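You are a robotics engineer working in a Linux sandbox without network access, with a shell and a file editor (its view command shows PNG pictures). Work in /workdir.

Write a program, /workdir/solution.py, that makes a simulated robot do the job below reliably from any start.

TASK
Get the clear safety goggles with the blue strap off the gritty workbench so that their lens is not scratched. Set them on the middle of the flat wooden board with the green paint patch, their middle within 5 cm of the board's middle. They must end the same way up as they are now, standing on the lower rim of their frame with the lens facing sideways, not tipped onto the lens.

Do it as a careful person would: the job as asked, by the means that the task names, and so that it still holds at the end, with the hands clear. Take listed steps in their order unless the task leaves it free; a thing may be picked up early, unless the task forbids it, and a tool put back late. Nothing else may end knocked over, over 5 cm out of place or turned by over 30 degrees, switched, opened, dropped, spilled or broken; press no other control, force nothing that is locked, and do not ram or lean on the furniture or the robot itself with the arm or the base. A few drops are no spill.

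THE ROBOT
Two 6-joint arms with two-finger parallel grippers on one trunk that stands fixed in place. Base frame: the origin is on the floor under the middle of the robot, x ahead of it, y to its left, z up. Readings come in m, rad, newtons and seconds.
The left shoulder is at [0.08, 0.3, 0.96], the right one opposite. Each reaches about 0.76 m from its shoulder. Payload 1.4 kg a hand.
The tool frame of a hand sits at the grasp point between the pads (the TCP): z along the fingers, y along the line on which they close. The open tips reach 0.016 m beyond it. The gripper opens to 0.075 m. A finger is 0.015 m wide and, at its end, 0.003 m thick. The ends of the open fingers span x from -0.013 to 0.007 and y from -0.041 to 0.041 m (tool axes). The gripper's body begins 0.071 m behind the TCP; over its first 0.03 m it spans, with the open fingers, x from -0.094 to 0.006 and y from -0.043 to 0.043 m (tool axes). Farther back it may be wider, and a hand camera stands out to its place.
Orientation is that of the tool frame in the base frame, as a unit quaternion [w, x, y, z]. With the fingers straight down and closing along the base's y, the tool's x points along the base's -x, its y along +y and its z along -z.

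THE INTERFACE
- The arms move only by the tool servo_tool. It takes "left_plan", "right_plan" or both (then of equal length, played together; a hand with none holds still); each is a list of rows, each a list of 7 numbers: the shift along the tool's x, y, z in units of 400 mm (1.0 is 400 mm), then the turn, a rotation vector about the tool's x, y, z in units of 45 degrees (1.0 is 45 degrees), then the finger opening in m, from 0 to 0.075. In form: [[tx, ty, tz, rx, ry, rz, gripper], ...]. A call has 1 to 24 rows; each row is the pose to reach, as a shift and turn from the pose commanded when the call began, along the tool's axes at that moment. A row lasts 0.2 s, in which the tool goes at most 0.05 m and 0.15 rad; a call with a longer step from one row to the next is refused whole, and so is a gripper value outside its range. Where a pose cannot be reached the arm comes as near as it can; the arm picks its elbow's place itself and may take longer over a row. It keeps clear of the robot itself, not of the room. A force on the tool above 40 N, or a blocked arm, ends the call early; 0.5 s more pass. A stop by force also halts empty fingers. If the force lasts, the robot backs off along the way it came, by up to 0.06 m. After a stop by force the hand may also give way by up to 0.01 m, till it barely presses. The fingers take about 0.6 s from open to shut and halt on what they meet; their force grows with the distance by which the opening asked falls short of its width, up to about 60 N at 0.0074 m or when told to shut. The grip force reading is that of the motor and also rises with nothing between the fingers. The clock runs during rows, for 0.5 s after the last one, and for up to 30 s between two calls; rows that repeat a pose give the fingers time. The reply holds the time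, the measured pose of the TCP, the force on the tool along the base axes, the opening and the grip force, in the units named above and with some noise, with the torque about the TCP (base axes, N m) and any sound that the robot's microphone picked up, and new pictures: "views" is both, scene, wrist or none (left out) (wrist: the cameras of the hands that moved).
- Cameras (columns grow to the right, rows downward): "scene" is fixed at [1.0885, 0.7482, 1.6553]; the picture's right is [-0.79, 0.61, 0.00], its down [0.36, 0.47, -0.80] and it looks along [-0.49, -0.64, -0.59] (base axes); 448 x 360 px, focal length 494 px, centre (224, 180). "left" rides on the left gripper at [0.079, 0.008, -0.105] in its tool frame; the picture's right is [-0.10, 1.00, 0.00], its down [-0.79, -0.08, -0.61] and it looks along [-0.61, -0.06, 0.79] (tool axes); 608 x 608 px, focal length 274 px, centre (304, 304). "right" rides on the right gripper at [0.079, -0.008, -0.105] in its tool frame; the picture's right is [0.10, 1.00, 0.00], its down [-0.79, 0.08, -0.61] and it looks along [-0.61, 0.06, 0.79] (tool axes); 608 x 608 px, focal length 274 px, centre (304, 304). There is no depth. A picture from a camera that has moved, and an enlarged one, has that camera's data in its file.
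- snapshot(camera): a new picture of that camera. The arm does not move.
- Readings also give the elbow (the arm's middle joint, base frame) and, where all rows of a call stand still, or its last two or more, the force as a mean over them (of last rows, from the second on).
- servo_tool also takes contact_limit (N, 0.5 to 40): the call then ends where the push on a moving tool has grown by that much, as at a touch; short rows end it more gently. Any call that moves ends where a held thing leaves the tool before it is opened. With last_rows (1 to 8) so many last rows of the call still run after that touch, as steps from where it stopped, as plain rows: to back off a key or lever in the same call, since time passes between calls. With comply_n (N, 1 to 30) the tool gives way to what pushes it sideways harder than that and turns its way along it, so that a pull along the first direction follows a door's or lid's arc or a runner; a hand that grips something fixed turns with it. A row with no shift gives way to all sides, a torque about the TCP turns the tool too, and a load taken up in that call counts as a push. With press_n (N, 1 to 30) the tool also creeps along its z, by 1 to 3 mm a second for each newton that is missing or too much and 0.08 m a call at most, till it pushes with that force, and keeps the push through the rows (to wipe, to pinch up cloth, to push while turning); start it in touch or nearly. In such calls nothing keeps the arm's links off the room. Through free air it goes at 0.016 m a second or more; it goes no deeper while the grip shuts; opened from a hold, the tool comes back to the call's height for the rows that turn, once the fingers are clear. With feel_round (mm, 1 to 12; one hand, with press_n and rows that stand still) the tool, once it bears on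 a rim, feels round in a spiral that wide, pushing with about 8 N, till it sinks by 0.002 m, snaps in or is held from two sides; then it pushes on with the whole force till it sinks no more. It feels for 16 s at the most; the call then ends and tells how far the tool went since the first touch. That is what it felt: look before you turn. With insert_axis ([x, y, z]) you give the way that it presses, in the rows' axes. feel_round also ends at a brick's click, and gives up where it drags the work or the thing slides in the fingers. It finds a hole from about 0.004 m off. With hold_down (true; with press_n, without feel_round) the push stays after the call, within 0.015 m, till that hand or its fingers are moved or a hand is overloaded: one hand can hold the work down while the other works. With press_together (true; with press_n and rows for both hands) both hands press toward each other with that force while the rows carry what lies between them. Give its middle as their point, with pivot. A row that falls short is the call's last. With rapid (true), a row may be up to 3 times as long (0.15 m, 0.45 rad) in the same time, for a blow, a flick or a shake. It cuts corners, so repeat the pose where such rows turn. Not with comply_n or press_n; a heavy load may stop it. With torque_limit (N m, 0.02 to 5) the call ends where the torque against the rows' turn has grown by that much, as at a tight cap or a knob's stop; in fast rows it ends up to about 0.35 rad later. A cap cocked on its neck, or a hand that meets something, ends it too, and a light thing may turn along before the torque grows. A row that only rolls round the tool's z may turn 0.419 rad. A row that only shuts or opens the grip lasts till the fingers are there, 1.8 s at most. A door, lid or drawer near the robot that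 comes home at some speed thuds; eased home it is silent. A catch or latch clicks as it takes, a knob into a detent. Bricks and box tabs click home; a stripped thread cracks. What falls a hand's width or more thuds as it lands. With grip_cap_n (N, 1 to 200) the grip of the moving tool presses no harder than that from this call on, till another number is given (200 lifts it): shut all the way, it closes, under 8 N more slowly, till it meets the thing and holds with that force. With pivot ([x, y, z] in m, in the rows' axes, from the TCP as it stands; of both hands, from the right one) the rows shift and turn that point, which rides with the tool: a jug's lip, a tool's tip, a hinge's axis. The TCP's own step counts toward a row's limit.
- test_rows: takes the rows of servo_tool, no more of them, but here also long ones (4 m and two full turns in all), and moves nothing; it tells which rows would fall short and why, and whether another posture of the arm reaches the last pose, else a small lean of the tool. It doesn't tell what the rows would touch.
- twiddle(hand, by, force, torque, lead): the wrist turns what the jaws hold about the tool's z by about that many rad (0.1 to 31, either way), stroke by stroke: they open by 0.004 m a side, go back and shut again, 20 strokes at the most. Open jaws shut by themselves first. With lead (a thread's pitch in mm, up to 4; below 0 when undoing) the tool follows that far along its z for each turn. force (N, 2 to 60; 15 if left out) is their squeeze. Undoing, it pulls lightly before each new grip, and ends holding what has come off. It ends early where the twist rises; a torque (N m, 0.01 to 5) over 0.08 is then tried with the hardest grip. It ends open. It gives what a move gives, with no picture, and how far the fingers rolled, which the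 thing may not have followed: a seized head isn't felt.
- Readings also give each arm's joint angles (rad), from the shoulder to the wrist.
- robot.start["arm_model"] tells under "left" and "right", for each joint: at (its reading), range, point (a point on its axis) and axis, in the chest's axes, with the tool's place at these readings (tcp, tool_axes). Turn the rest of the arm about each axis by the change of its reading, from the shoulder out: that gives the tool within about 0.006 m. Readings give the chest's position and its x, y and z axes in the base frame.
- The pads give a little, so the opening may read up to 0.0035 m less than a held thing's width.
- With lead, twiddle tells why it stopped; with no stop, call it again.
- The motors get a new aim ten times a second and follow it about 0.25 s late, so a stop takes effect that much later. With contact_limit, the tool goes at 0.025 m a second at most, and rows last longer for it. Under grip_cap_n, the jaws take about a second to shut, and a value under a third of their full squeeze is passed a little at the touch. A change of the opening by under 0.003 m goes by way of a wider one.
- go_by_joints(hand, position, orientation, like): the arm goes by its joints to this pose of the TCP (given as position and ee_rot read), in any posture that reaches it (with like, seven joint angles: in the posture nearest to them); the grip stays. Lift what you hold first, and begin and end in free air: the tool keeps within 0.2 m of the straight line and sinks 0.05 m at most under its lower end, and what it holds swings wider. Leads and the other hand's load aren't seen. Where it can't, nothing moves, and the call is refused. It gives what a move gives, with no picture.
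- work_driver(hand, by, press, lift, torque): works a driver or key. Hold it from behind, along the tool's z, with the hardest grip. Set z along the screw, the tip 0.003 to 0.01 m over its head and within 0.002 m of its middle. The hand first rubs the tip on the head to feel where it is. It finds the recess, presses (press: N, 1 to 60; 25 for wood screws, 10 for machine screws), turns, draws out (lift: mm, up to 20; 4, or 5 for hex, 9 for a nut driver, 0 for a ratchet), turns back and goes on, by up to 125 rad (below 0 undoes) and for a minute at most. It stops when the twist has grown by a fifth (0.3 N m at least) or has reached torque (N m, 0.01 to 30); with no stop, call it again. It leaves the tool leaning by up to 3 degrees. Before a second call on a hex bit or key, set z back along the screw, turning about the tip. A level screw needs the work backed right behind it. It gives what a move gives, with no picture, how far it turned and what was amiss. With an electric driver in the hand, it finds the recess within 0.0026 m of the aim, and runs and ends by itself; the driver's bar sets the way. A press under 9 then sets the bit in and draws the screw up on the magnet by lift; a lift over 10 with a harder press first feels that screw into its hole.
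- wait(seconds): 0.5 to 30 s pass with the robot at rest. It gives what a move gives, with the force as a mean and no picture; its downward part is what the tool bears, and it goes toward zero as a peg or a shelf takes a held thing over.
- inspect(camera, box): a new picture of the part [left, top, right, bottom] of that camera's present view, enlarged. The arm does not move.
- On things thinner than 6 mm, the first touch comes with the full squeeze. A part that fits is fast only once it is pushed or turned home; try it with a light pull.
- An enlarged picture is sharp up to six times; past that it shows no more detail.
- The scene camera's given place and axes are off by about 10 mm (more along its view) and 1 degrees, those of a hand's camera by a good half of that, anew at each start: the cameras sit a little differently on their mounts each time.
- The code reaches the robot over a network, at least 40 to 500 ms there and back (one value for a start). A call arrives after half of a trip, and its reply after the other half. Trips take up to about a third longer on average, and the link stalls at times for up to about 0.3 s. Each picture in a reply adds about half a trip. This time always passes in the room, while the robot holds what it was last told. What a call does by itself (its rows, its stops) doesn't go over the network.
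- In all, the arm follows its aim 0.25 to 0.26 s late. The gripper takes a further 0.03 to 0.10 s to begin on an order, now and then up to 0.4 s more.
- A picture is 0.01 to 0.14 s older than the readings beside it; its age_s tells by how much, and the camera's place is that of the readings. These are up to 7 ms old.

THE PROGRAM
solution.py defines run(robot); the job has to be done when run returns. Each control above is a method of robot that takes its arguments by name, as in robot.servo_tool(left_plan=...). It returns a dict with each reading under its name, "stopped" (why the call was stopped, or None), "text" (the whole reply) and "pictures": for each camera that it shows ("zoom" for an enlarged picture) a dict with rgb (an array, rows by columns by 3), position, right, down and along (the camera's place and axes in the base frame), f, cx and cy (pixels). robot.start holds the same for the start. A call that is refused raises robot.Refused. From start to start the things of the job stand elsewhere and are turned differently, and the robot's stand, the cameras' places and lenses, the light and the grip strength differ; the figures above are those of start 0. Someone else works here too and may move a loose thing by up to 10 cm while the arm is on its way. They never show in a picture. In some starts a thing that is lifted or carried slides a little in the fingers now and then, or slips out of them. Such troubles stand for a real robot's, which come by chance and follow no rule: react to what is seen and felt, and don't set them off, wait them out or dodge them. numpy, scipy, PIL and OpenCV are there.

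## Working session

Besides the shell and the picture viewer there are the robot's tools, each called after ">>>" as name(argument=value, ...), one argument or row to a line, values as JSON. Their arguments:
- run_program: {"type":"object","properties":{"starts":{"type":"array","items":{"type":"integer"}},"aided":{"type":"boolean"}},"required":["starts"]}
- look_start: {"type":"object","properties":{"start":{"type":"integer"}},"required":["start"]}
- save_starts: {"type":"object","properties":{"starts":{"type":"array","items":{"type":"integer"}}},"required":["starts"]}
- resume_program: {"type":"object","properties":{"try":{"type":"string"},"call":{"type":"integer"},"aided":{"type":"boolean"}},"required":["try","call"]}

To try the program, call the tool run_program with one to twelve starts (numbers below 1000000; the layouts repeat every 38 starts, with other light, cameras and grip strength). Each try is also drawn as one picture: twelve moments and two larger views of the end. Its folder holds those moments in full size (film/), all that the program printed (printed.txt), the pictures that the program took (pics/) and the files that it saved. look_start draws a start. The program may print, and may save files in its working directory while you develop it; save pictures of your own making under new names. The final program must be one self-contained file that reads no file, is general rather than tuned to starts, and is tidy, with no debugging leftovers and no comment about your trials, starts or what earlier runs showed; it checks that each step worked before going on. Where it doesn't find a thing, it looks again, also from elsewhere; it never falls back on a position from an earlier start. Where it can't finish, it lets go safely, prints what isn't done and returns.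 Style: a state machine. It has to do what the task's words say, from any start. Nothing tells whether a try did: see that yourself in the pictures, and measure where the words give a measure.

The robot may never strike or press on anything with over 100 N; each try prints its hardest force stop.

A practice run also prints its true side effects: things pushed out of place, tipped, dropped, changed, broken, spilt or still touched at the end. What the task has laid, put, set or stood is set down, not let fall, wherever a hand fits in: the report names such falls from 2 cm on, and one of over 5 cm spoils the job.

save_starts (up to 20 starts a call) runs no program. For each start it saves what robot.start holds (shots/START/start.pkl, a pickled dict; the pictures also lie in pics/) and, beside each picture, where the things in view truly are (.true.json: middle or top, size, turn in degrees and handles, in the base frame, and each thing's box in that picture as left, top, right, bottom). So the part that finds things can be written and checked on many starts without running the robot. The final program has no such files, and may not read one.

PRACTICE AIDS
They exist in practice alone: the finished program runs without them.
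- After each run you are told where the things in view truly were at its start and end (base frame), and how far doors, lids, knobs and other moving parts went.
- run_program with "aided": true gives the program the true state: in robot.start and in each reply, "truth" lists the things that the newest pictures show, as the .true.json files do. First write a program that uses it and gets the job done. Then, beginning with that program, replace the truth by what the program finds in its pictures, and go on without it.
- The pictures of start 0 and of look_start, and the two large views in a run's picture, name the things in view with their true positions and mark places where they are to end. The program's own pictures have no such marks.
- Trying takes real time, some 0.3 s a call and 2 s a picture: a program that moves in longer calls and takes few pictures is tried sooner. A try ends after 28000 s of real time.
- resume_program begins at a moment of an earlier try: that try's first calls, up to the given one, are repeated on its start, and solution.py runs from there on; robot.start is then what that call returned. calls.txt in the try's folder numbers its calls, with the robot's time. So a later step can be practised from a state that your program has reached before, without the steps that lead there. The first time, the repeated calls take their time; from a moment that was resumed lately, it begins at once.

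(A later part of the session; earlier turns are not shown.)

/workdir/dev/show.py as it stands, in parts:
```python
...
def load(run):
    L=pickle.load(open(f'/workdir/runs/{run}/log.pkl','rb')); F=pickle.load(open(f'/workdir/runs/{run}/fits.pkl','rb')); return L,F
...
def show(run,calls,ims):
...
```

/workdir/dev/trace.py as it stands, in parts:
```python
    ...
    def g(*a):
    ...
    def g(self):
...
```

```bash
cd /workdir; for d in runs/012_*; do echo == $d; grep -v "^carry>CARRY.*t[0-3]/[0-3] z[0-9]*$" $d/out.txt | head -40; done
```

```text
== runs/012_start10
survey>PLAN c8  | g[ 1 20  0] -0d t0/1 z0 b[-13  17   0] 2d
plan>APPROACH c8  | right a-66aw l33 e0.20 w-0.07 via[ 0.55 -0.03]
approach>DESCEND c10 g1.00 | g[-1  2  0] -1d t0/1 z0 err[ 1.2  0.8 -0.4]
descend>GRIP c14 g0.69 g0.99*0.7 | g[ 1 -1  0] 0d t0/1 z0
grip>LIFT c16 h1/1 | g[ 2 -2 -4] 0d t0/2 z3
lift>CARRY c20 h0/0 | g[ 1 -2 -2] 0d t0/2 z41
carry>CARRY c26 h4/17 | g[ 2  0 35] 3d t16/12 z13
carry>LIFT c26  | g[ 2  0 35] 3d t16/12 z13
lift>RECOVER c29 h- | g[ 4  0 27] 2d t0/8 z9
recover>ABANDON c30 h- | g[ 4  0 27] 2d t0/8 z9
abandon>SURVEY c33  | g[-10 130  36] 66d t0/1 z0
survey>PLAN c38  | g[-2 21  0] -0d t0/1 z0 b[-14  17   0] 2d
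plan>APPROACH c38  | right a-66aw l33 e0.20 w-0.15 via[ 0.55 -0.03]
approach>DESCEND c40 g1.00 | g[1 3 0] -0d t0/1 z0 err[ 0.8  0.8 -0.5]
descend>GRIP c44 g0.87 g0.99*0.7 | g[2 1 0] 0d t0/1 z0
grip>LIFT c46 h1/1 | g[ 2  0 -2] 0d t0/1 z1
lift>CARRY c50 h0/0 | g[ 2  0 -1] 1d t0/1 z40
carry>AIM c58 h1/0 | g[3 7 2] 1d t0/2 z37
aim>LOWER c60 g- | g[3 7 2] 1d t0/2 z37 err[ 0.7  0.2 -0.5]
lower>RELEASE c63 h0/0 | g[4 5 1] 0d t1/0 z1 rel[-48 239   1] 35d lobes-71
release>SURVEY c65  | g[5 5 0] 0d t0/1 z0
survey>PLAN c71  | g[-8 17  0] 0d t0/1 z0 b[-14  17   0] 2d
plan>APPROACH c71  | left a-13aw l33 e0.19 w0.15 [20  0 20] 30d
approach>APPROACH c73 g0.99 | g[ 3 -3  0] -2d t0/1 z0 err[-0.1  3.3  0.6]
approach>DESCEND c75 g0.98 | g[ 4 -2  0] -2d t0/1 z0 err[-0.1  3.5  0.6]
descend>GRIP c85 g0.90 g1.00 g1.00 | g[-5 -9  0] -4d t0/1 z0
grip>LIFT c87 h2/1 | g[-3 -8 -1] -1d t1/0 z1
lift>CARRY c91 h0/1 | g[-2 -8  1] -0d t1/1 z41
carry>AIM c99 h0/0 | g[-1  1 -6] 0d t0/2 z45
aim>CARRY c101 g0.93 b1.00*0.9 <s 0.93 [-2 -3 -6] -1d t1/2> | g[-10  20  -6] 1d t1/2 z45 err[-1.6  1.6  1.5]
carry>AIM c104 h0/0 | g[-10  17  -5] 1d t0/1 z42
aim>LOWER c106 g0.94 b1.00*0.9 <s 0.94 [-2 -2 -5] -1d t0/1> | g[-9 21 -5] 1d t0/1 z42 err[-1.9  1.4  1.4]
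lower>RELEASE c112 h1/0 g0.96 b0.99*0.9 <s 0.95 [-2 -4 -5] -1d t1/0> | g[-7 25 -5] 0d t1/0 z22 rel[19  3 22] 31d lobes-2
release>CHECK c114  | g[-6 25  0] 0d t0/0 z20
check>DONE c118 g0.99 b0.99*0.9 <s 0.99 [0 1 0] -2d t0/0> | g[-11  20   0] -0d t0/0 z20 rel[20  3 20] 31d lobes-1
== runs/012_start17
survey>PLAN c8  | g[ 10 -18   0] -0d t0/1 z0 b[ 15 -13   0] 1d
plan>APPROACH c8  | right a-38aw l26 e0.20 w0.19 [-20   0  20] 30d
approach>DESCEND c10 g0.99 | g[-3 -3  0] -4d t0/1 z0 err[-3.5 -3.3  0.9]
descend>GRIP c14 g0.99 g0.99 | g[-4  0  0] -4d t0/1 z0
grip>LIFT c16 h2/4 | g[-5 -2  0] -6d t1/1 z1
lift>CARRY c19 h6/3 | g[-2 -1  1] -5d t3/3 z34
carry>AIM c27 h1/0 | g[-6 -5  3] -4d t1/2 z29
aim>CARRY c29 g0.97 b0.99*0.9 <s 0.96 [ 2 -2  3] -1d t1/2> | g[ 16 -17   3] 0d t1/2 z29 err[-0.9 -3.   5.5]
carry>AIM c33 h0/1 | g[ 17 -17   2] 0d t1/1 z39
aim>LOWER c35 g0.97 b1.00*0.9 <s 0.96 [ 2 -2  2] -1d t1/1> | g[ 15 -16   2] -0d t1/1 z39 err[-0.7 -3.   5.4]
lower>RELEASE c40 h1/0 g0.98 b1.00*0.9 <s 0.97 [ 1 -2  1] -2d t1/1> | g[ 13 -16   1] -1d t1/1 z21 rel[-20   6  21] 30d lobes0
release>CHECK c42  | g[ 12 -16   0] -1d t0/0 z20
check>DONE c46 g0.98 b0.95*0.9 <s 0.98 [-1 -1  0] -0d t0/0> | g[ 12 -14   0] 0d t0/0 z20 rel[-19   6  20] 30d lobes1
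== runs/012_start36
survey>PLAN c8 T0.82 | g[-18 -16   0] 25d t15/1 z0 b[ -3 -11   0] -1d
plan>APPROACH c8  | left a-38aw l33 e0.20 w0.17 [-20   0  20] -30d
approach>APPROACH c10 g0.99 | g[-3 -5  4] 6d t3/1 z0 err[4.8 1.  3.9]
approach>DESCEND c12 g0.99 | g[  2 -11   0] 5d t0/1 z0 err[3.  0.1 3.9]
descend>GRIP c16 g1.00 g1.00 | g[  1 -13   0] 6d t0/1 z0
grip>LIFT c18 h2/3 | g[  0 -15  -1] 6d t1/0 z1
lift>CARRY c21 h1/0 | g[  0 -14   0] 5d t0/1 z37
carry>AIM c29 h0/0 | g[ 6 -6 -3] 6d t0/1 z43
aim>LOWER c31 g0.98 b0.99*0.9 <s 0.98 [ 1  1 -3] 1d t1/1> | g[ -5 -15  -3] 0d t1/1 z43 err[ 1.6  0.8 -2.3]
lower>RELEASE c41 h0/0 g0.96 b0.76*0.9 <s 0.96 [ 0  0 -3] 0d t0/1> g0.78*0.8 b1.00*0.9 <r 0.99 [ 1  9 -3] -1d t1/1> | g[ 1  4 -3] -1d t1/1 z23 rel[19  0 23] -30d lobes-1
release>CHECK c43  | g[0 4 0] -1d t0/0 z20
check>DONE c50 g0.99 b0.69*0.9 <s 0.99 [ 1 -1  0] -0d t1/0> g0.97 b0.88*0.9 <r 1.00 [ 0 -6  0] 1d t1/0> | g[-11  -6   0] 2d t1/0 z20 rel[20  1 20] -30d lobes-0
== runs/012_start6
survey>PLAN c10  | g[0 8 0] -2d t0/1 z0 b[-20 -12   0] 1d
plan>APPROACH c10  | right a-38aw l26 e0.20 w0.11 via[ 0.46 -0.06]
approach>APPROACH c12 g1.00 | g[4 6 0] 0d t0/1 z0 err[0.3 1.5 1.8]
approach>DESCEND c14 g1.00 | g[2 5 0] 0d t0/1 z0 err[-0.3  2.2  1.8]
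descend>GRIP c18 g0.99 g0.98 | g[0 4 0] 1d t0/1 z0
grip>LIFT c20 h1/2 | g[0 3 0] 1d t0/0 z0
lift>CARRY c23 h0/1 | g[0 4 1] -0d t1/1 z38
carry>AIM c30 h0/0 | g[-4 10 -1] 0d t0/1 z39
aim>CARRY c32 g0.91 b1.00 <s 0.91 [-2 -1 -1] -2d t1/1> | g[-20 -14  -1] -1d t1/1 z39 err[-1.   3.2  0.1]
carry>AIM c34 h0/0 | g[-19 -14  -1] -1d t0/1 z40
aim>LOWER c36 g0.91 b1.00 <s 0.92 [ 1 -1 -1] -1d t0/1> | g[-18 -15  -1] -1d t0/1 z40 err[-1.1  3.6  0.5]
lower>RELEASE c41 h1/0 | g[-18 -14  -1] -1d t0/1 z4 rel[ -12 -275    4] 11d lobes-4
release>SURVEY c43  | g[-18 -16   0] -0d t0/1 z0
survey>PLAN c48  | g[-16 -17   0] -1d t0/1 z0 b[-20 -12   0] 0d
plan>APPROACH c48  | left a38to l26 e0.20 w0.19 [20  0 20] -30d
approach>APPROACH c50 g0.99 | g[ 2 -1  0] -1d t0/1 z0 err[-0.1 -0.6 -0.7]
approach>DESCEND c52 g1.00 | g[1 1 0] -0d t0/1 z0 err[-0.  -0.6 -0.8]
descend>GRIP c57 g1.00 g1.00 | g[-3  2  0] -3d t0/1 z0
grip>LIFT c59 h3/2 | g[-4  1  0] -5d t1/1 z0
lift>CARRY c63 h2/1 | g[-4  2  1] -4d t1/2 z36
carry>AIM c70 h1/0 | g[-1  3 -2] -4d t0/1 z40
aim>CARRY c72 g0.99 b1.00*0.9 <s 0.99 [ 0  2 -2] 0d t1/1> | g[-20  -9  -2] 1d t1/1 z40 err[1.  0.  2.9]
carry>AIM c74 h0/0 | g[-20 -10  -1] 0d t0/1 z39
aim>LOWER c76 g0.99 b1.00*0.9 <s 0.99 [ 1  0 -1] -1d t1/1> | g[-19  -9  -1] 0d t1/1 z39 err[ 1.3 -0.2  2.8]
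lower>RELEASE c82 h0/0 g0.99 b0.99*0.9 <s 0.99 [ 1  0 -2] 0d t0/1> | g[-18  -9  -2] 1d t0/1 z22 rel[19  0 22] -30d lobes-1
release>CHECK c84  | g[-19 -10   0] 1d t0/0 z20
check>DONE c87 g0.99 b1.00*0.9 <s 0.99 [ 1 -1  0] -1d t0/0> | g[-18 -10   0] -0d t0/0 z20 rel[20  0 20] -30d lobes0
```

```bash
cd /workdir && sed -n 6,14p runs/012_start10/out.txt; python3 dev/show.py 012_start10:16,22,24,26,29,30; cat > dev/q.py <<'EOF'
exec(open('/workdir/dev/show.py').read().split("if __name__")[0])
L,F=load(sys.argv[1])
for i in range(int(sys.argv[2]),int(sys.argv[3])):
    n,kw,rep=L[i]; t={x['name']:x for x in rep.get('truth') or []}; g=t.get('safety goggles'); h=[k[:-5] for k in kw if k.endswith('plan')]
    print(i,n,rep['time_s'] if 'time_s' in rep else '',(rep[h[0]+'_position'],rep[h[0]+'_opening'],rep[h[0]+'_ft_force']) if h else '',g and (g['centre'],g['yaw'],g['tilt'],g['foot_top_z']))
EOF
python3 dev/q.py 012_start10 19 39
```

```text
lift>CARRY c20 h0/0 | g[ 1 -2 -2] 0d t0/2 z41
carry>CARRY c22 h1/2 | g[ 4  1 -1] 1d t1/2 z41
carry>CARRY c24 h0/0 | g[4 2 1] 0d t1/1 z39
carry>CARRY c26 h4/17 | g[ 2  0 35] 3d t16/12 z13
carry>LIFT c26  | g[ 2  0 35] 3d t16/12 z13
lift>RECOVER c29 h- | g[ 4  0 27] 2d t0/8 z9
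recover>ABANDON c30 h- | g[ 4  0 27] 2d t0/8 z9
abandon>SURVEY c33  | g[-10 130  36] 66d t0/1 z0
survey>PLAN c38  | g[-2 21  0] -0d t0/1 z0 b[-14  17   0] 2d
19 servo_tool 32.5 ([0.5891, -0.2252, 0.9256], 0.0045, [5.1, 1.4, -1.3]) ([0.552, -0.3, 0.938], -89.0, 2, [0.896, 0.98])
20 snapshot   ([0.552, -0.3, 0.938], -89.0, 2, [0.896, 0.98])
21 servo_tool 35.6 ([0.5503, -0.1539, 0.928], 0.0048, [5.4, 0.1, 0.9]) ([0.55, -0.24, 0.938], -63.0, 2, [0.896, 0.98])
22 snapshot   ([0.55, -0.24, 0.938], -63.0, 2, [0.896, 0.98])
23 servo_tool 38.6 ([0.5127, -0.0941, 0.9261], 0.0048, [2.1, 0.9, -2.2]) ([0.551, -0.171, 0.936], -35.0, 1, [0.897, 0.976])
24 snapshot   ([0.551, -0.171, 0.936], -35.0, 1, [0.897, 0.976])
25 servo_tool 41.7 ([0.4827, -0.055, 0.9345], 0.0034, [-4.5, -2.0, -1.2]) ([0.548, -0.11, 0.91], -10.0, 12, [0.855, 0.964])
26 snapshot   ([0.548, -0.11, 0.91], -10.0, 12, [0.855, 0.964])
27 servo_tool 44.7 ([0.4797, -0.0563, 0.9266], 0.0034, [1.7, 0.9, -1.0]) ([0.548, -0.103, 0.905], -8.0, 8, [0.857, 0.954])
28 servo_tool 45.6 ([0.4794, -0.062, 0.9275], 0.0034, [5.1, 1.8, -0.5]) ([0.547, -0.109, 0.906], -9.0, 8, [0.857, 0.955])
29 snapshot   ([0.547, -0.109, 0.906], -9.0, 8, [0.857, 0.955])
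30 snapshot   ([0.547, -0.109, 0.906], -9.0, 8, [0.857, 0.955])
31 servo_tool 51.5 ([0.55, -0.1556, 0.9353], 0.0, [2.6, 1.1, 0.7]) ([0.561, -0.239, 0.897], -73.0, 1, [0.859, 0.936])
32 servo_tool 52.9 ([0.5499, -0.1556, 0.9352], 0.0343, [3.0, 1.2, 0.5]) ([0.561, -0.239, 0.897], -73.0, 1, [0.859, 0.936])
33 servo_tool 54.7 ([0.5487, -0.1562, 0.9918], 0.0343, [-0.4, -0.5, -1.9]) ([0.561, -0.239, 0.897], -73.0, 1, [0.859, 0.936])
34 servo_tool 57.9 ([0.2398, -0.4319, 1.0388], 0.0343, [0.1, 2.7, -2.1]) ([0.561, -0.239, 0.897], -73.0, 1, [0.859, 0.936])
35 snapshot   ([0.561, -0.239, 0.897], -73.0, 1, [0.859, 0.936])
36 inspect   ([0.561, -0.239, 0.897], -73.0, 1, [0.859, 0.936])
37 snapshot   ([0.561, -0.239, 0.897], -73.0, 1, [0.859, 0.936])
38 inspect   ([0.561, -0.239, 0.897], -73.0, 1, [0.859, 0.936])
```

View /workdir/dev/a.png

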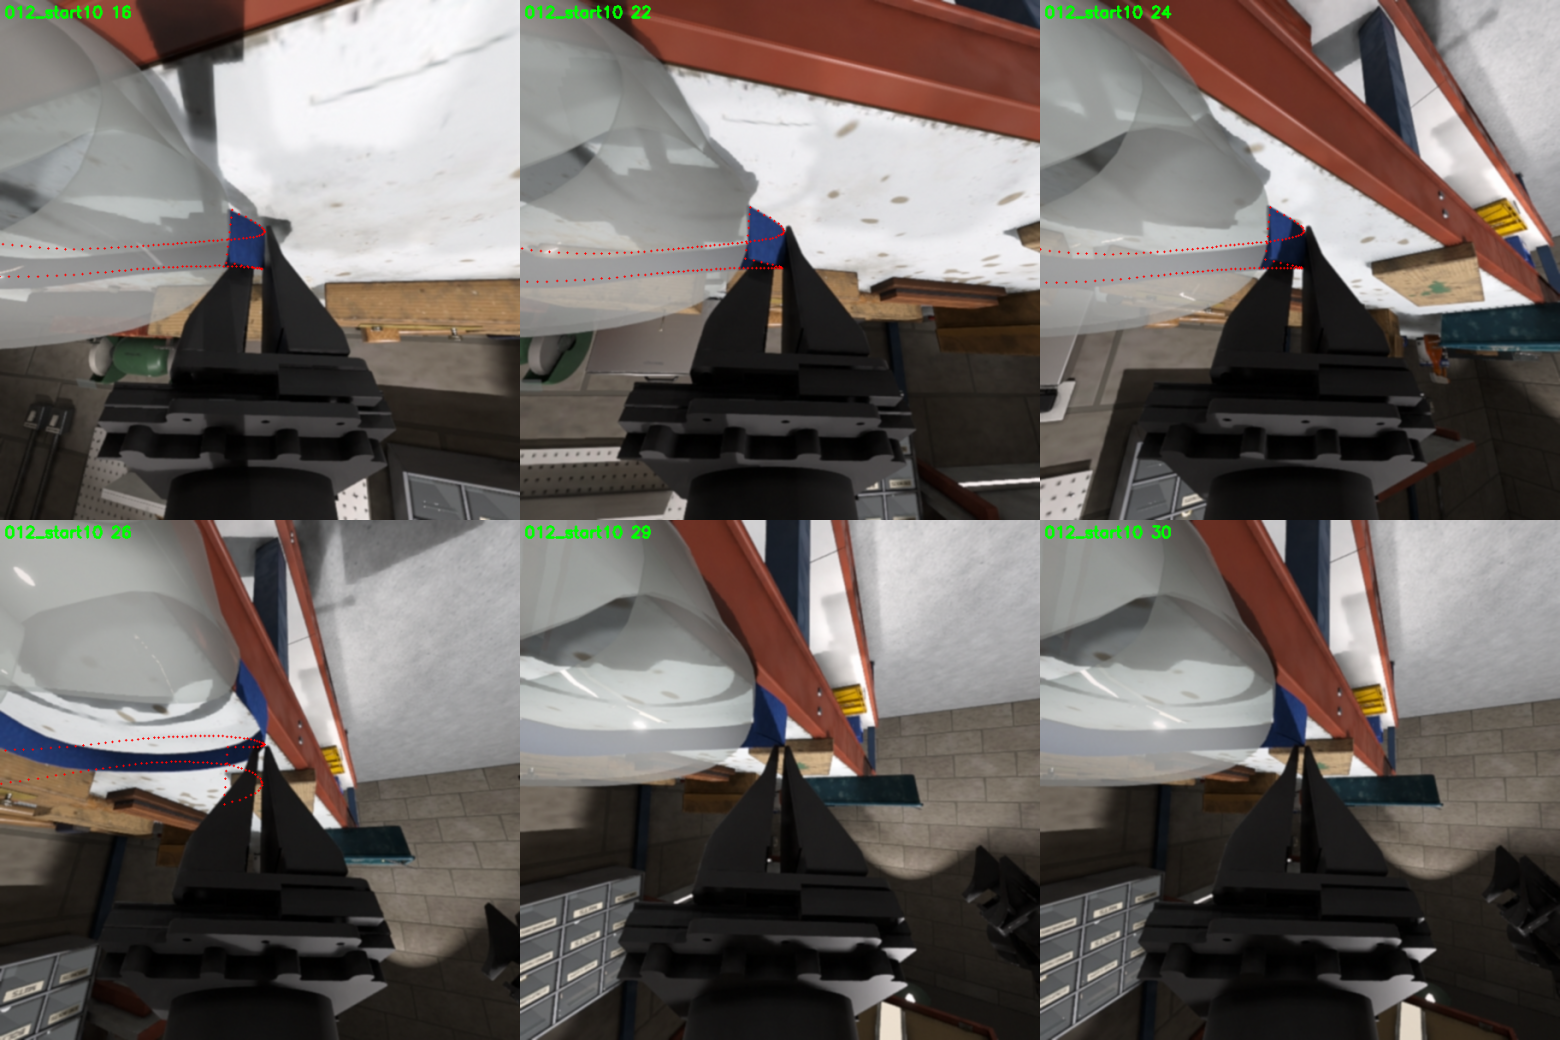

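```bash
cd /workdir && wc -l src/*.py && cat src/00_head.py src/10_geometry.py src/20_vision.py
```

```text
   10 src/00_head.py
   84 src/10_geometry.py
  415 src/20_vision.py
   28 src/25_mount.py
  156 src/30_arm.py
  173 src/40_plan.py
  392 src/50_job.py
 1258 total
"""Stands the safety goggles on the middle of the painted board.

The goggles are only ever held by their strap, kept upright and carried just
clear of the bench, so nothing touches the lens. The fixed camera finds goggles
and board; from then on the hand's camera guides every step, since the arms
are soft and their readings are off by some degrees. Where no single arm
reaches from the goggles to the board, they are stood down once on the way and
taken up by the other arm.
"""

from collections import Counter
from copy import copy
from dataclasses import dataclass, replace
from enum import Enum, auto

import cv2
import numpy as np
from scipy.interpolate import CubicSpline
from scipy.ndimage import maximum_filter, uniform_filter1d
from scipy.spatial import ConvexHull
from scipy.spatial.transform import Rotation

# ---------------------------------------------------------------------------
# Poses (4 x 4 matrices, base frame unless said otherwise)
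# ---------------------------------------------------------------------------

UP = np.array([0.0, 0.0, 1.0])
DEG = np.pi / 180


def pose(position=(0, 0, 0), rotation=np.eye(3)):
    result = np.eye(4)
    result[:3, :3], result[:3, 3] = rotation, position
    return result


def turn(vector):
    return Rotation.from_rotvec(vector).as_matrix()


def turn_between(start, end):
    """Rotation vector that takes the orientation of `start` to that of `end`."""
    return Rotation.from_matrix(end[:3, :3] @ start[:3, :3].T).as_rotvec()


def level_pose(x, y, z, yaw):
    return pose((x, y, z), turn(UP * yaw))


def nudged(frame, change):
    """`frame` shifted by change[:3] and turned about its origin by change[3:]."""
    return pose(frame[:3, 3] + change[:3], turn(change[3:]) @ frame[:3, :3])


def shifted(frame, shift):
    return pose(frame[:3, 3] + shift, frame[:3, :3])


def transform(frame, points):
    return points @ frame[:3, :3].T + frame[:3, 3]


def yaw_of(frame):
    return np.arctan2(frame[1, 0] - frame[0, 1], frame[0, 0] + frame[1, 1])


def tilt_of(frame):
    return np.arccos(np.clip(frame[2, 2], -1, 1))


def levelled(frame, height):
    return level_pose(*frame[:2, 3], height, yaw_of(frame))


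def swung(frame, pivot, vector):
    """`frame` turned by the rotation vector about the point `pivot`."""
    return pose(pivot, turn(vector)) @ shifted(frame, -pivot)


def gap(one, other):
    """Distance and angle between two poses."""
    return (np.linalg.norm(one[:3, 3] - other[:3, 3]),
            np.linalg.norm(turn_between(one, other)))


def tool_pose(position, heading, lean):
    """Fingers down, then leant by `lean` toward `heading`; they close level."""
    down = np.diag([-1.0, 1.0, -1.0])
    return pose(position, turn(UP * heading) @ turn([0, -lean, 0]) @ down)


def unit(vectors):
    return vectors / (np.linalg.norm(vectors, axis=-1, keepdims=True) + 1e-12)


# ---------------------------------------------------------------------------
# Pictures
# ---------------------------------------------------------------------------

BENCH_TOP = 0.86
SEARCH_X, SEARCH_Y, CELL = (0.12, 0.92), (-0.64, 0.64), 0.004


def ramp(values, low, high):
    return np.clip((values - low) / (high - low), 0, 1)


def white_balanced(rgb):
    """The picture with its near-grey pixels made grey on average."""
    image = rgb.astype(np.float32)
    pixels = image[::3, ::3].reshape(-1, 3)
    pixels = pixels[(pixels.min(1) > 60) & (pixels.max(1) < 245)]
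    cast = np.ones(3, np.float32)
    for tolerance in (0.3, 0.15, 0.1):
        plain = pixels / cast
        grey = pixels[np.ptp(plain, axis=1) < tolerance * plain.max(1)]
        if len(grey) > 100:
            cast = np.median(grey / grey.mean(1, keepdims=True), axis=0)
    return np.minimum(image / cast, 255 / cast.max())


def sample(image, pixels):
    """Interpolated values at a (rows, columns, 2) array of pixels; 0 outside."""
    at = np.clip(pixels - 0.5, -10, 2000).astype(np.float32)
    return cv2.remap(image, at[..., 0], at[..., 1], cv2.INTER_LINEAR)


class Picture:
    """A picture sorted into colours, with its camera.

    `mount` is the pose of what carries the camera (the tool, or the camera
    itself) and `slack` how far off that pose may be: three shifts, three turns.
    """

    def __init__(self, shot, mount, slack, offset=np.zeros(3)):
        axes = Rotation.from_matrix(np.c_[shot["right"], shot["down"], shot["along"]])
        camera = pose(shot["position"] + mount[:3, :3] @ offset, axes.as_matrix())
        self.mount, self.slack = mount, np.asarray(slack)
        self.on_mount = np.linalg.inv(mount) @ camera
        self.f, self.centre = shot["f"], np.array([shot["cx"], shot["cy"]])
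        self.size = np.array(shot["rgb"].shape[1::-1])
        self.image = cv2.GaussianBlur(white_balanced(shot["rgb"]), (0, 0), 0.7)
        red, green, blue = cv2.split(self.image)
        total = red + green + blue + 15
        self.blue = ramp((blue - np.maximum(red, green)) / (blue + red + 12), 0.12, 0.26)
        self.paint = ramp((green - red) / total, -0.005, 0.02) * ramp((green - blue) / total, -0.01, 0.005)
        self.wood = (ramp((red - blue) / total, 0.03, 0.07)
                     * ramp((2.5 * (green - blue) - (red - green)) / total, -0.03, 0.01))
        self.dark = ramp(-total, -220, -160) * (1 - self.blue) * (1 - self.wood)

    def camera(self, mount=None):
        return (self.mount if mount is None else mount) @ self.on_mount

    def project(self, points, mount=None):
        """Pixels and depths of points; those behind the camera land far outside."""
        seen = transform(np.linalg.inv(self.camera(mount)), points)
        depth = np.maximum(seen[..., 2], 1e-3)
        pixels = self.centre + self.f * seen[..., :2] / depth[..., None]
        return np.where(depth[..., None] > 0.01, np.clip(pixels, -5000, 5000), -5000), depth

    def shows(self, pixels, border=0):
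        return ((pixels > border) & (pixels < self.size - border)).all(-1)

    def from_above(self, image, height):
        """`image` mapped on to the search grid at that height."""
        x, y = np.meshgrid(np.arange(*SEARCH_X, CELL), np.arange(*SEARCH_Y, CELL), indexing="ij")
        return sample(image, self.project(np.dstack([x, y, np.full_like(x, height)]))[0])

    def without(self, goggles, mount=None):
        """This picture with what lies behind the goggles at that place marked as hidden."""
        frame = self.painted([self.project(transform(goggles, GOGGLES.frame), mount)[0]])
        result = copy(self)
        result.dark = np.maximum(np.maximum(self.dark, frame), cv2.dilate(self.blue, np.ones((5, 5), np.uint8)))
        return result

    def fixed_at(self, mount):
        """This picture with its camera's mount known to be at that pose."""
        result = copy(self)
        result.mount, result.slack = mount, np.zeros(6)
        return result

    def painted(self, outlines):
        """Mask of convex outlines given in pixels."""
        mask = np.zeros(self.size[::-1], np.uint8)
        for outline in outlines:
            if outline.min() > -5000:
                corners = cv2.convexHull(np.round((outline - 0.5) * 16).astype(np.int32))
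                cv2.fillConvexPoly(mask, corners, 1, shift=4)
        return mask > 0


# ---------------------------------------------------------------------------
# The two things
# ---------------------------------------------------------------------------

class Goggles:
    """The goggles, recognised by their stiff blue strap.

    The origin lies under their middle on what they stand on; the lens faces -y.
    Places on the strap go by their angle from its back, about that origin.
    """

    name = "goggles"
    END = 1.66
    RADII = [0.0748, 0.0765, 0.0803, 0.0833, 0.0847, 0.0817, 0.0766]
    BAND = 0.0205
    REACH = 0.089
    RING_MIDDLE, RING_AXIS = np.array([0.0, 0.003, 0.038]), np.array([0.0, 0.32, 0.95])
    feet = np.array([(-0.043, -0.04, 0), (0.043, -0.04, 0), (0, 0.079, 0)])
    yaws = np.arange(0, 360, 6) * DEG

    def __init__(self):
        knots = np.linspace(-self.END, self.END, 2 * len(self.RADII) - 1)
        self.radius = CubicSpline(knots, self.RADII[:0:-1] + self.RADII)
        self.line = self.strap(np.linspace(-self.END, self.END, 61))
        half = [(0, -0.042, 0.074), (0, -0.079, 0.076), (0.04, -0.073, 0.074), (0.066, -0.056, 0.068),
                (0.082, -0.04, 0.04), (0.056, -0.022, 0.069), (0.077, -0.006, 0.05), (0.075, -0.008, 0.018),
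                (0.052, -0.025, 0.0), (0.045, -0.067, 0.0), (0.073, -0.048, 0.012), (0, -0.079, 0.02)]
        self.frame = np.r_[half, np.multiply(half, (-1, 1, 1))]
        self.walls = ConvexHull(self.frame).equations

    def strap(self, angle):
        """The middle of the band at these angles."""
        x, y = self.radius(angle) * np.sin(angle), self.radius(angle) * np.cos(angle)
        back = y / 0.08
        return np.stack([x, y + 0.003, 0.0363 - 0.0286 * back + 0.0125 * back * (1 - back)], -1)

    def in_sight(self, eye, points):
        """Which of these points the frame does not hide from `eye`."""
        normals, offsets = self.walls[:, :3], self.walls[:, 3]
        closing = (points - eye) @ normals.T + 1e-12
        crossing = -(normals @ eye + offsets) / closing
        enters = np.where(closing < 0, crossing, -np.inf).max(1)
        leaves = np.where(closing > 0, crossing, np.inf).min(1)
        return (enters >= np.minimum(leaves, 0.98)) | (leaves < 0)

    def colour(self, picture):
        return picture.blue

    def probes(self, picture):
        """Pairs of a picture and weighted points that tell a match in the search."""
        band = self.line[::2]
        clear = np.r_[band[::3] * [0.6, 0.6, 1], band[::3] * [1.35, 1.35, 1]]
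        thick = cv2.dilate(picture.blue, np.ones((3, 3), np.uint8))
        return [(thick, band, 1 / len(band)), (picture.blue, clear, -0.8 / len(clear))]

    def edges(self, eye):
        """Points on the outline, the outline's direction there, and points inside."""
        along = unit(np.gradient(self.line, axis=0))
        half = UP * self.BAND / 2
        tips = [(self.line[i] + s * half, UP, self.line[j] + s * half)
                for i, j in ((0, 2), (-1, -3)) for s in np.linspace(-0.7, 0.7, 6)]
        tip, tip_along, tip_inside = map(np.array, zip(*tips))
        return (np.r_[self.line + half, self.line - half, tip], np.r_[along, along, tip_along],
                np.r_[self.line, self.line, tip_inside])

    def match(self, picture, place, mount, outline):
        """How well the blue in the picture agrees with the strap at this place, and if enough of it shows."""
        half = UP * self.BAND / 2
        (top, depth), (foot, _) = (picture.project(transform(place, self.line + h), mount) for h in (half, -half))
        band = picture.painted(np.stack([top[:-1], top[1:], foot[1:], foot[:-1]], 1))
        behind_frame = picture.painted([picture.project(transform(place, self.frame), mount)[0]])
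        blue = picture.blue > 0.5
        margin = int(min(0.002 * picture.f / np.median(depth) + 1.3, 8))
        kernel = np.ones((2 * margin + 1,) * 2, np.uint8)
        near_band, near_blue = (cv2.dilate(m.astype(np.uint8), kernel) > 0 for m in (band, blue))
        labels = cv2.connectedComponents(near_blue.astype(np.uint8))[1]
        touched = blue & np.isin(labels, labels[band & blue])
        agreed = (touched & near_band).sum()
        surplus = (touched & ~near_band).sum()
        lacking = (band & ~near_blue & ~behind_frame & (picture.dark < 0.5)).sum()
        share_seen = (band & blue).sum() / (band.sum() + 1)
        return agreed / (agreed + surplus + lacking + 20), min(1, share_seen / 0.3)


class Board:
    """The painted board; the origin lies under its middle, its length along y."""

    name = "board"
    HALF = np.array([0.055, 0.12, 0.0])
    THICK = 0.02
    yaws = np.arange(0, 180, 5) * DEG

    def __init__(self):
        def grid(xs, ys):
            return np.array([(x, y, self.THICK) for x in xs for y in ys])

        self.face = grid(np.linspace(-0.048, 0.048, 4), np.linspace(-0.112, 0.112, 9))
        self.patch = grid(np.linspace(-0.02, 0.02, 5), np.linspace(-0.03, 0.03, 7))
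        self.around = np.r_[grid((-0.075, 0.075), np.linspace(-0.11, 0.11, 8)),
                            grid(np.linspace(-0.045, 0.045, 5), (-0.14, 0.14))]

    def distance(self, place, points):
        """How far outside the board's outline these points lie, seen from above."""
        local = transform(np.linalg.inv(place), points)[..., :2]
        return np.linalg.norm(np.maximum(abs(local) - self.HALF[:2], 0), axis=-1)

    def in_sight(self, eye, points):
        return np.ones(len(points), bool)

    def colour(self, picture):
        return np.maximum(picture.wood, picture.paint)

    def probes(self, picture):
        return [(self.colour(picture), self.face, 1 / len(self.face)),
                (picture.wood, self.around, -0.7 / len(self.around)),
                (picture.paint, self.patch, 0.5 / len(self.patch))]

    def edges(self, eye):
        """The outline seen from `eye`: the foot of the near sides, the top of the far ones."""
        points, along, inside = [], [], []
        for out in np.array([(1, 0, 0), (-1, 0, 0), (0, 1, 0), (0, -1, 0)], float):
            way = np.cross(UP, out)
            half = abs(way) @ self.HALF - 0.007
            near = (eye - out * self.HALF) @ out > 0
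            for step in np.linspace(-half, half, 24):
                top = out * self.HALF + way * step + UP * self.THICK
                points.append(top - UP * (self.THICK - 0.001 if near else 0.001))
                along.append(way)
                inside.append(top - out * 0.02)
        return np.array(points), np.array(along), np.array(inside)

    def match(self, picture, place, mount, outline):
        """How well the picture agrees with wood at this place, and whether the paint patch shows.

        `outline` is the share of the outline in view that lies on an edge in the picture.
        """
        def seen(image, points):
            """The share of the points in view that have this colour, and the share in view."""
            pixels = picture.project(transform(place, points), mount)[0]
            open_view = picture.shows(pixels) * (1 - sample(picture.dark, pixels[None])[0])
            return (sample(image, pixels[None])[0] * open_view).sum() / (open_view.sum() + 0.01), open_view.mean()

        wood, face_in_view = seen(self.colour(picture), self.face)
        paint, patch_in_view = seen(picture.paint, self.patch)
        painted = max(ramp(paint * max(patch_in_view, 0.5), 0, 0.12), 0.8 * ramp(-patch_in_view, -0.7, -0.4))
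        return wood * ramp(face_in_view, 0, 0.25) * ramp(outline, 0.3, 0.9), 0.4 + 0.6 * painted


GOGGLES, BOARD = Goggles(), Board()


# ---------------------------------------------------------------------------
# Finding things in pictures
# ---------------------------------------------------------------------------

SURE, LIKELY = 0.8, 0.55

# A spread tells how far a thing may be from a guess: each column is one way in
# which it may be off, as a shift and a turn.
STANDING = np.diag([0.02, 0.02, 0.001, 0.5 * DEG, 0.5 * DEG, 8 * DEG])
HANGING = np.diag([0.02, 0.02, 0.002, 2 * DEG, 2 * DEG, 8 * DEG])
LOOSE = np.diag([0.015, 0.015, 0.008, 6 * DEG, 6 * DEG, 8 * DEG])


def between_fingers(tool, place):
    """The spread of goggles that may slide in the grip and swing about the line on which it closes."""
    shifts = tool[:3, :3] * [0.006, 0.002, 0.006]
    turns = tool[:3, :3] * [3 * DEG, 8 * DEG, 3 * DEG]
    return np.block([[shifts, np.cross(turns.T, (place - tool)[:3, 3]).T], [np.zeros((3, 3)), turns]])


@dataclass
class Sighting:
    place: np.ndarray       # the thing's pose
    mount: np.ndarray       # the pose of the camera's mount that goes with it
    agreement: float        # of the picture with what should show there, up to 1
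    evidence: float         # whether enough shows to know the thing by, up to 1

    @property
    def match(self):
        return self.agreement * self.evidence

    @property
    def relative(self):
        return np.linalg.inv(self.mount) @ self.place


def best_of(sightings):
    return max(sightings, key=lambda sighting: sighting.match, default=None)


def guesses(thing, picture, height, count):
    """The level poses at this height that suit the picture best, on a coarse grid."""
    pad = 40
    layers = []
    for image, points, weight in thing.probes(picture):
        levels = np.round(points[:, 2] / 0.005) * 0.005
        for level in np.unique(levels):
            layer = np.pad(picture.from_above(image, height + level) * weight, pad)
            layers.append((layer.astype(np.float32), points[levels == level]))
    rows, columns = np.array(layers[0][0].shape) - 2 * pad
    score = np.zeros((len(thing.yaws), rows, columns), np.float32)
    for plane, yaw in zip(score, thing.yaws):
        for layer, points in layers:
            for i, j in np.round((points @ turn(UP * yaw).T)[:, :2] / CELL).astype(int) + pad:
                plane += layer[i:i + rows, j:j + columns]
    peaks = np.argwhere((score >= maximum_filter(score, (5, 7, 7), mode="wrap")) & (score > 0.2))
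    found = []
    for k, i, j in peaks[np.argsort(-score[tuple(peaks.T)])][:20 * count]:
        place = level_pose(SEARCH_X[0] + i * CELL, SEARCH_Y[0] + j * CELL, height, thing.yaws[k])
        if all(np.any(np.array(gap(place, other)) > (0.02, 10 * DEG)) for other in found):
            found.append(place)
    return found[:count]


def seek_edges(picture, colour, pixels, normals, reach, width):
    """How far along each normal the colour ends, whether it clearly does, and whether that is in view."""
    steps = np.arange(-reach - 5, reach + 5.1, 0.5)
    line = pixels[:, None] + normals[:, None] * steps[None, :, None]
    inside = uniform_filter1d(sample(colour, line), 5, axis=1)
    drop = np.roll(inside, 4, axis=1) - np.roll(inside, -4, axis=1)
    rough = np.argmax(np.where(abs(steps) <= reach, drop * (1 - 0.4 * abs(steps) / reach), -1), axis=1)
    rows = np.arange(len(pixels))
    change = np.linalg.norm(np.gradient(sample(picture.image, line), axis=1), axis=2)
    weight = change ** 4 * (abs(steps[None] - steps[rough, None]) <= 2) + 1e-9 * (steps == steps[rough, None])
    found = (weight * steps).sum(1) / weight.sum(1)
    beyond = line[rows, np.minimum(rough + 8, len(steps) - 1)]
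    hidden = sample(picture.dark, beyond[None])[0] > 0.5
    return found, drop[rows, rough] > 0.45, picture.shows(beyond, 3) & (width > 1) & ~hidden


def fit(thing, picture, guess, spread, reach=0.016):
    """Fits the thing's outline, moving it within its spread and the camera within its slack."""
    colour = thing.colour(picture)
    freedom = np.block([[spread, np.zeros((6, 6))], [np.zeros((6, 6)), np.diag(picture.slack)]])
    used = np.zeros(12)
    place, carrier = guess, picture.mount
    for stage in range(12):
        camera = picture.camera(carrier)
        eye = transform(np.linalg.inv(place), camera[:3, 3])
        local, along, inner = thing.edges(eye)
        points = transform(place, local)
        pixels, depth = picture.project(points, carrier)
        way = unit(picture.project(transform(place, local + 0.001 * along), carrier)[0] - pixels)
        normals = np.c_[-way[:, 1], way[:, 0]]
        width = ((pixels - picture.project(transform(place, inner), carrier)[0]) * normals).sum(1)
        normals *= np.sign(width)[:, None]
        scale = picture.f / np.maximum(depth, 0.08)
        span = max(0.003, reach * 0.75 ** stage)
        error, clear, in_view = seek_edges(picture, colour, pixels, normals,
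                                           np.clip(round(span * np.median(scale)), 3, 60), abs(width))
        in_view &= thing.in_sight(eye, local)
        clear &= in_view
        rays = (pixels - picture.centre) / picture.f
        slope = np.c_[normals, -(normals * rays).sum(1)] @ camera[:3, :3].T * (picture.f / depth)[:, None]
        jacobian = np.c_[slope, np.cross(points - place[:3, 3], slope),
                         -slope, -np.cross(points - carrier[:3, 3], slope)] @ freedom
        step = np.zeros(12)
        for _ in range(3):
            misfit = (error - jacobian @ step) / (0.3 * span * scale + 0.3)
            weight = clear / (1 + misfit ** 2) ** 2 / (0.5 * span * scale + 0.5) ** 2
            step = np.linalg.solve(jacobian.T @ (jacobian * weight[:, None]) + np.eye(12),
                                   jacobian.T @ (weight * error) - used)
        used += step
        change = freedom @ used
        place, carrier = nudged(guess, change[:6]), nudged(picture.mount, change[6:])
    return Sighting(place, carrier, *thing.match(picture, place, carrier, clear.sum() / max(in_view.sum(), 20)))


def search(thing, picture, spread=STANDING, height=BENCH_TOP):
    """Sightings of the thing anywhere on the bench, the best first."""
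    found = [fit(thing, picture, guess, spread) for guess in guesses(thing, picture, height, 4)]
    return sorted(found, key=lambda sighting: -sighting.match)


def find_again(thing, picture, expected, spread):
    """The thing where it is expected or, if it has been moved, not far from there; else None."""
    there = fit(thing, picture, expected, spread, reach=0.025)
    if there.match > SURE:
        return there
    best = best_of([there] + [sighting for sighting in search(thing, picture, spread, expected[2, 3])
                              if gap(sighting.place, expected)[0] < 0.15])
    if best.match > max(LIKELY, there.match + 0.05):
        return best
    return there if there.match > LIKELY or (there.agreement > SURE and there.evidence > 0.4) else None


def find_tilted(picture, rough):
    """The goggles near a rough pose, which may be off by a turn of the nearly round strap in itself."""
    place = fit(GOGGLES, picture, rough, LOOSE, reach=0.025).place
    middle, axis = transform(place, GOGGLES.RING_MIDDLE), place[:3, :3] @ GOGGLES.RING_AXIS
    return best_of([fit(GOGGLES, picture, swung(place, middle, axis * angle * DEG), LOOSE)
                    for angle in (0, -12, 12, -24, 24, -36, 36, -48, 48)])


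def find_held(picture, held):
    """The goggles' pose in tool axes from the picture of the hand that holds them, or None."""
    tool = picture.mount
    found = []
    for angle in (0, -12, 12, -24, 24):
        guess = swung(tool @ held, tool[:3, 3], tool[:3, 1] * angle * DEG)
        found.append(fit(GOGGLES, picture.fixed_at(tool), guess, between_fingers(tool, guess)))
        if found[-1].agreement > 0.9 and found[-1].evidence > 0.4:
            return found[-1].relative
    return best_of(found).relative if best_of(found).agreement > LIKELY else None


def find_both(picture, goggles, spread, board):
    """Sightings of goggles and board near these poses, true to each other as they share a camera, or None."""
    first = find_again(GOGGLES, picture, goggles, spread)
    under = first and find_again(BOARD, picture.without(first.place, first.mount), board, STANDING)
    if under is None:
        return None
    eye, seen = picture.camera(under.mount)[:3, 3], under.mount @ first.relative
    ray = seen[:3, 3] - eye
    guess = pose(eye + ray * (goggles[2, 3] - eye[2]) / ray[2],
                 turn(UP * (yaw_of(seen) - yaw_of(goggles))) @ goggles[:3, :3])
    return fit(GOGGLES, picture.fixed_at(under.mount), guess, spread), under
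```

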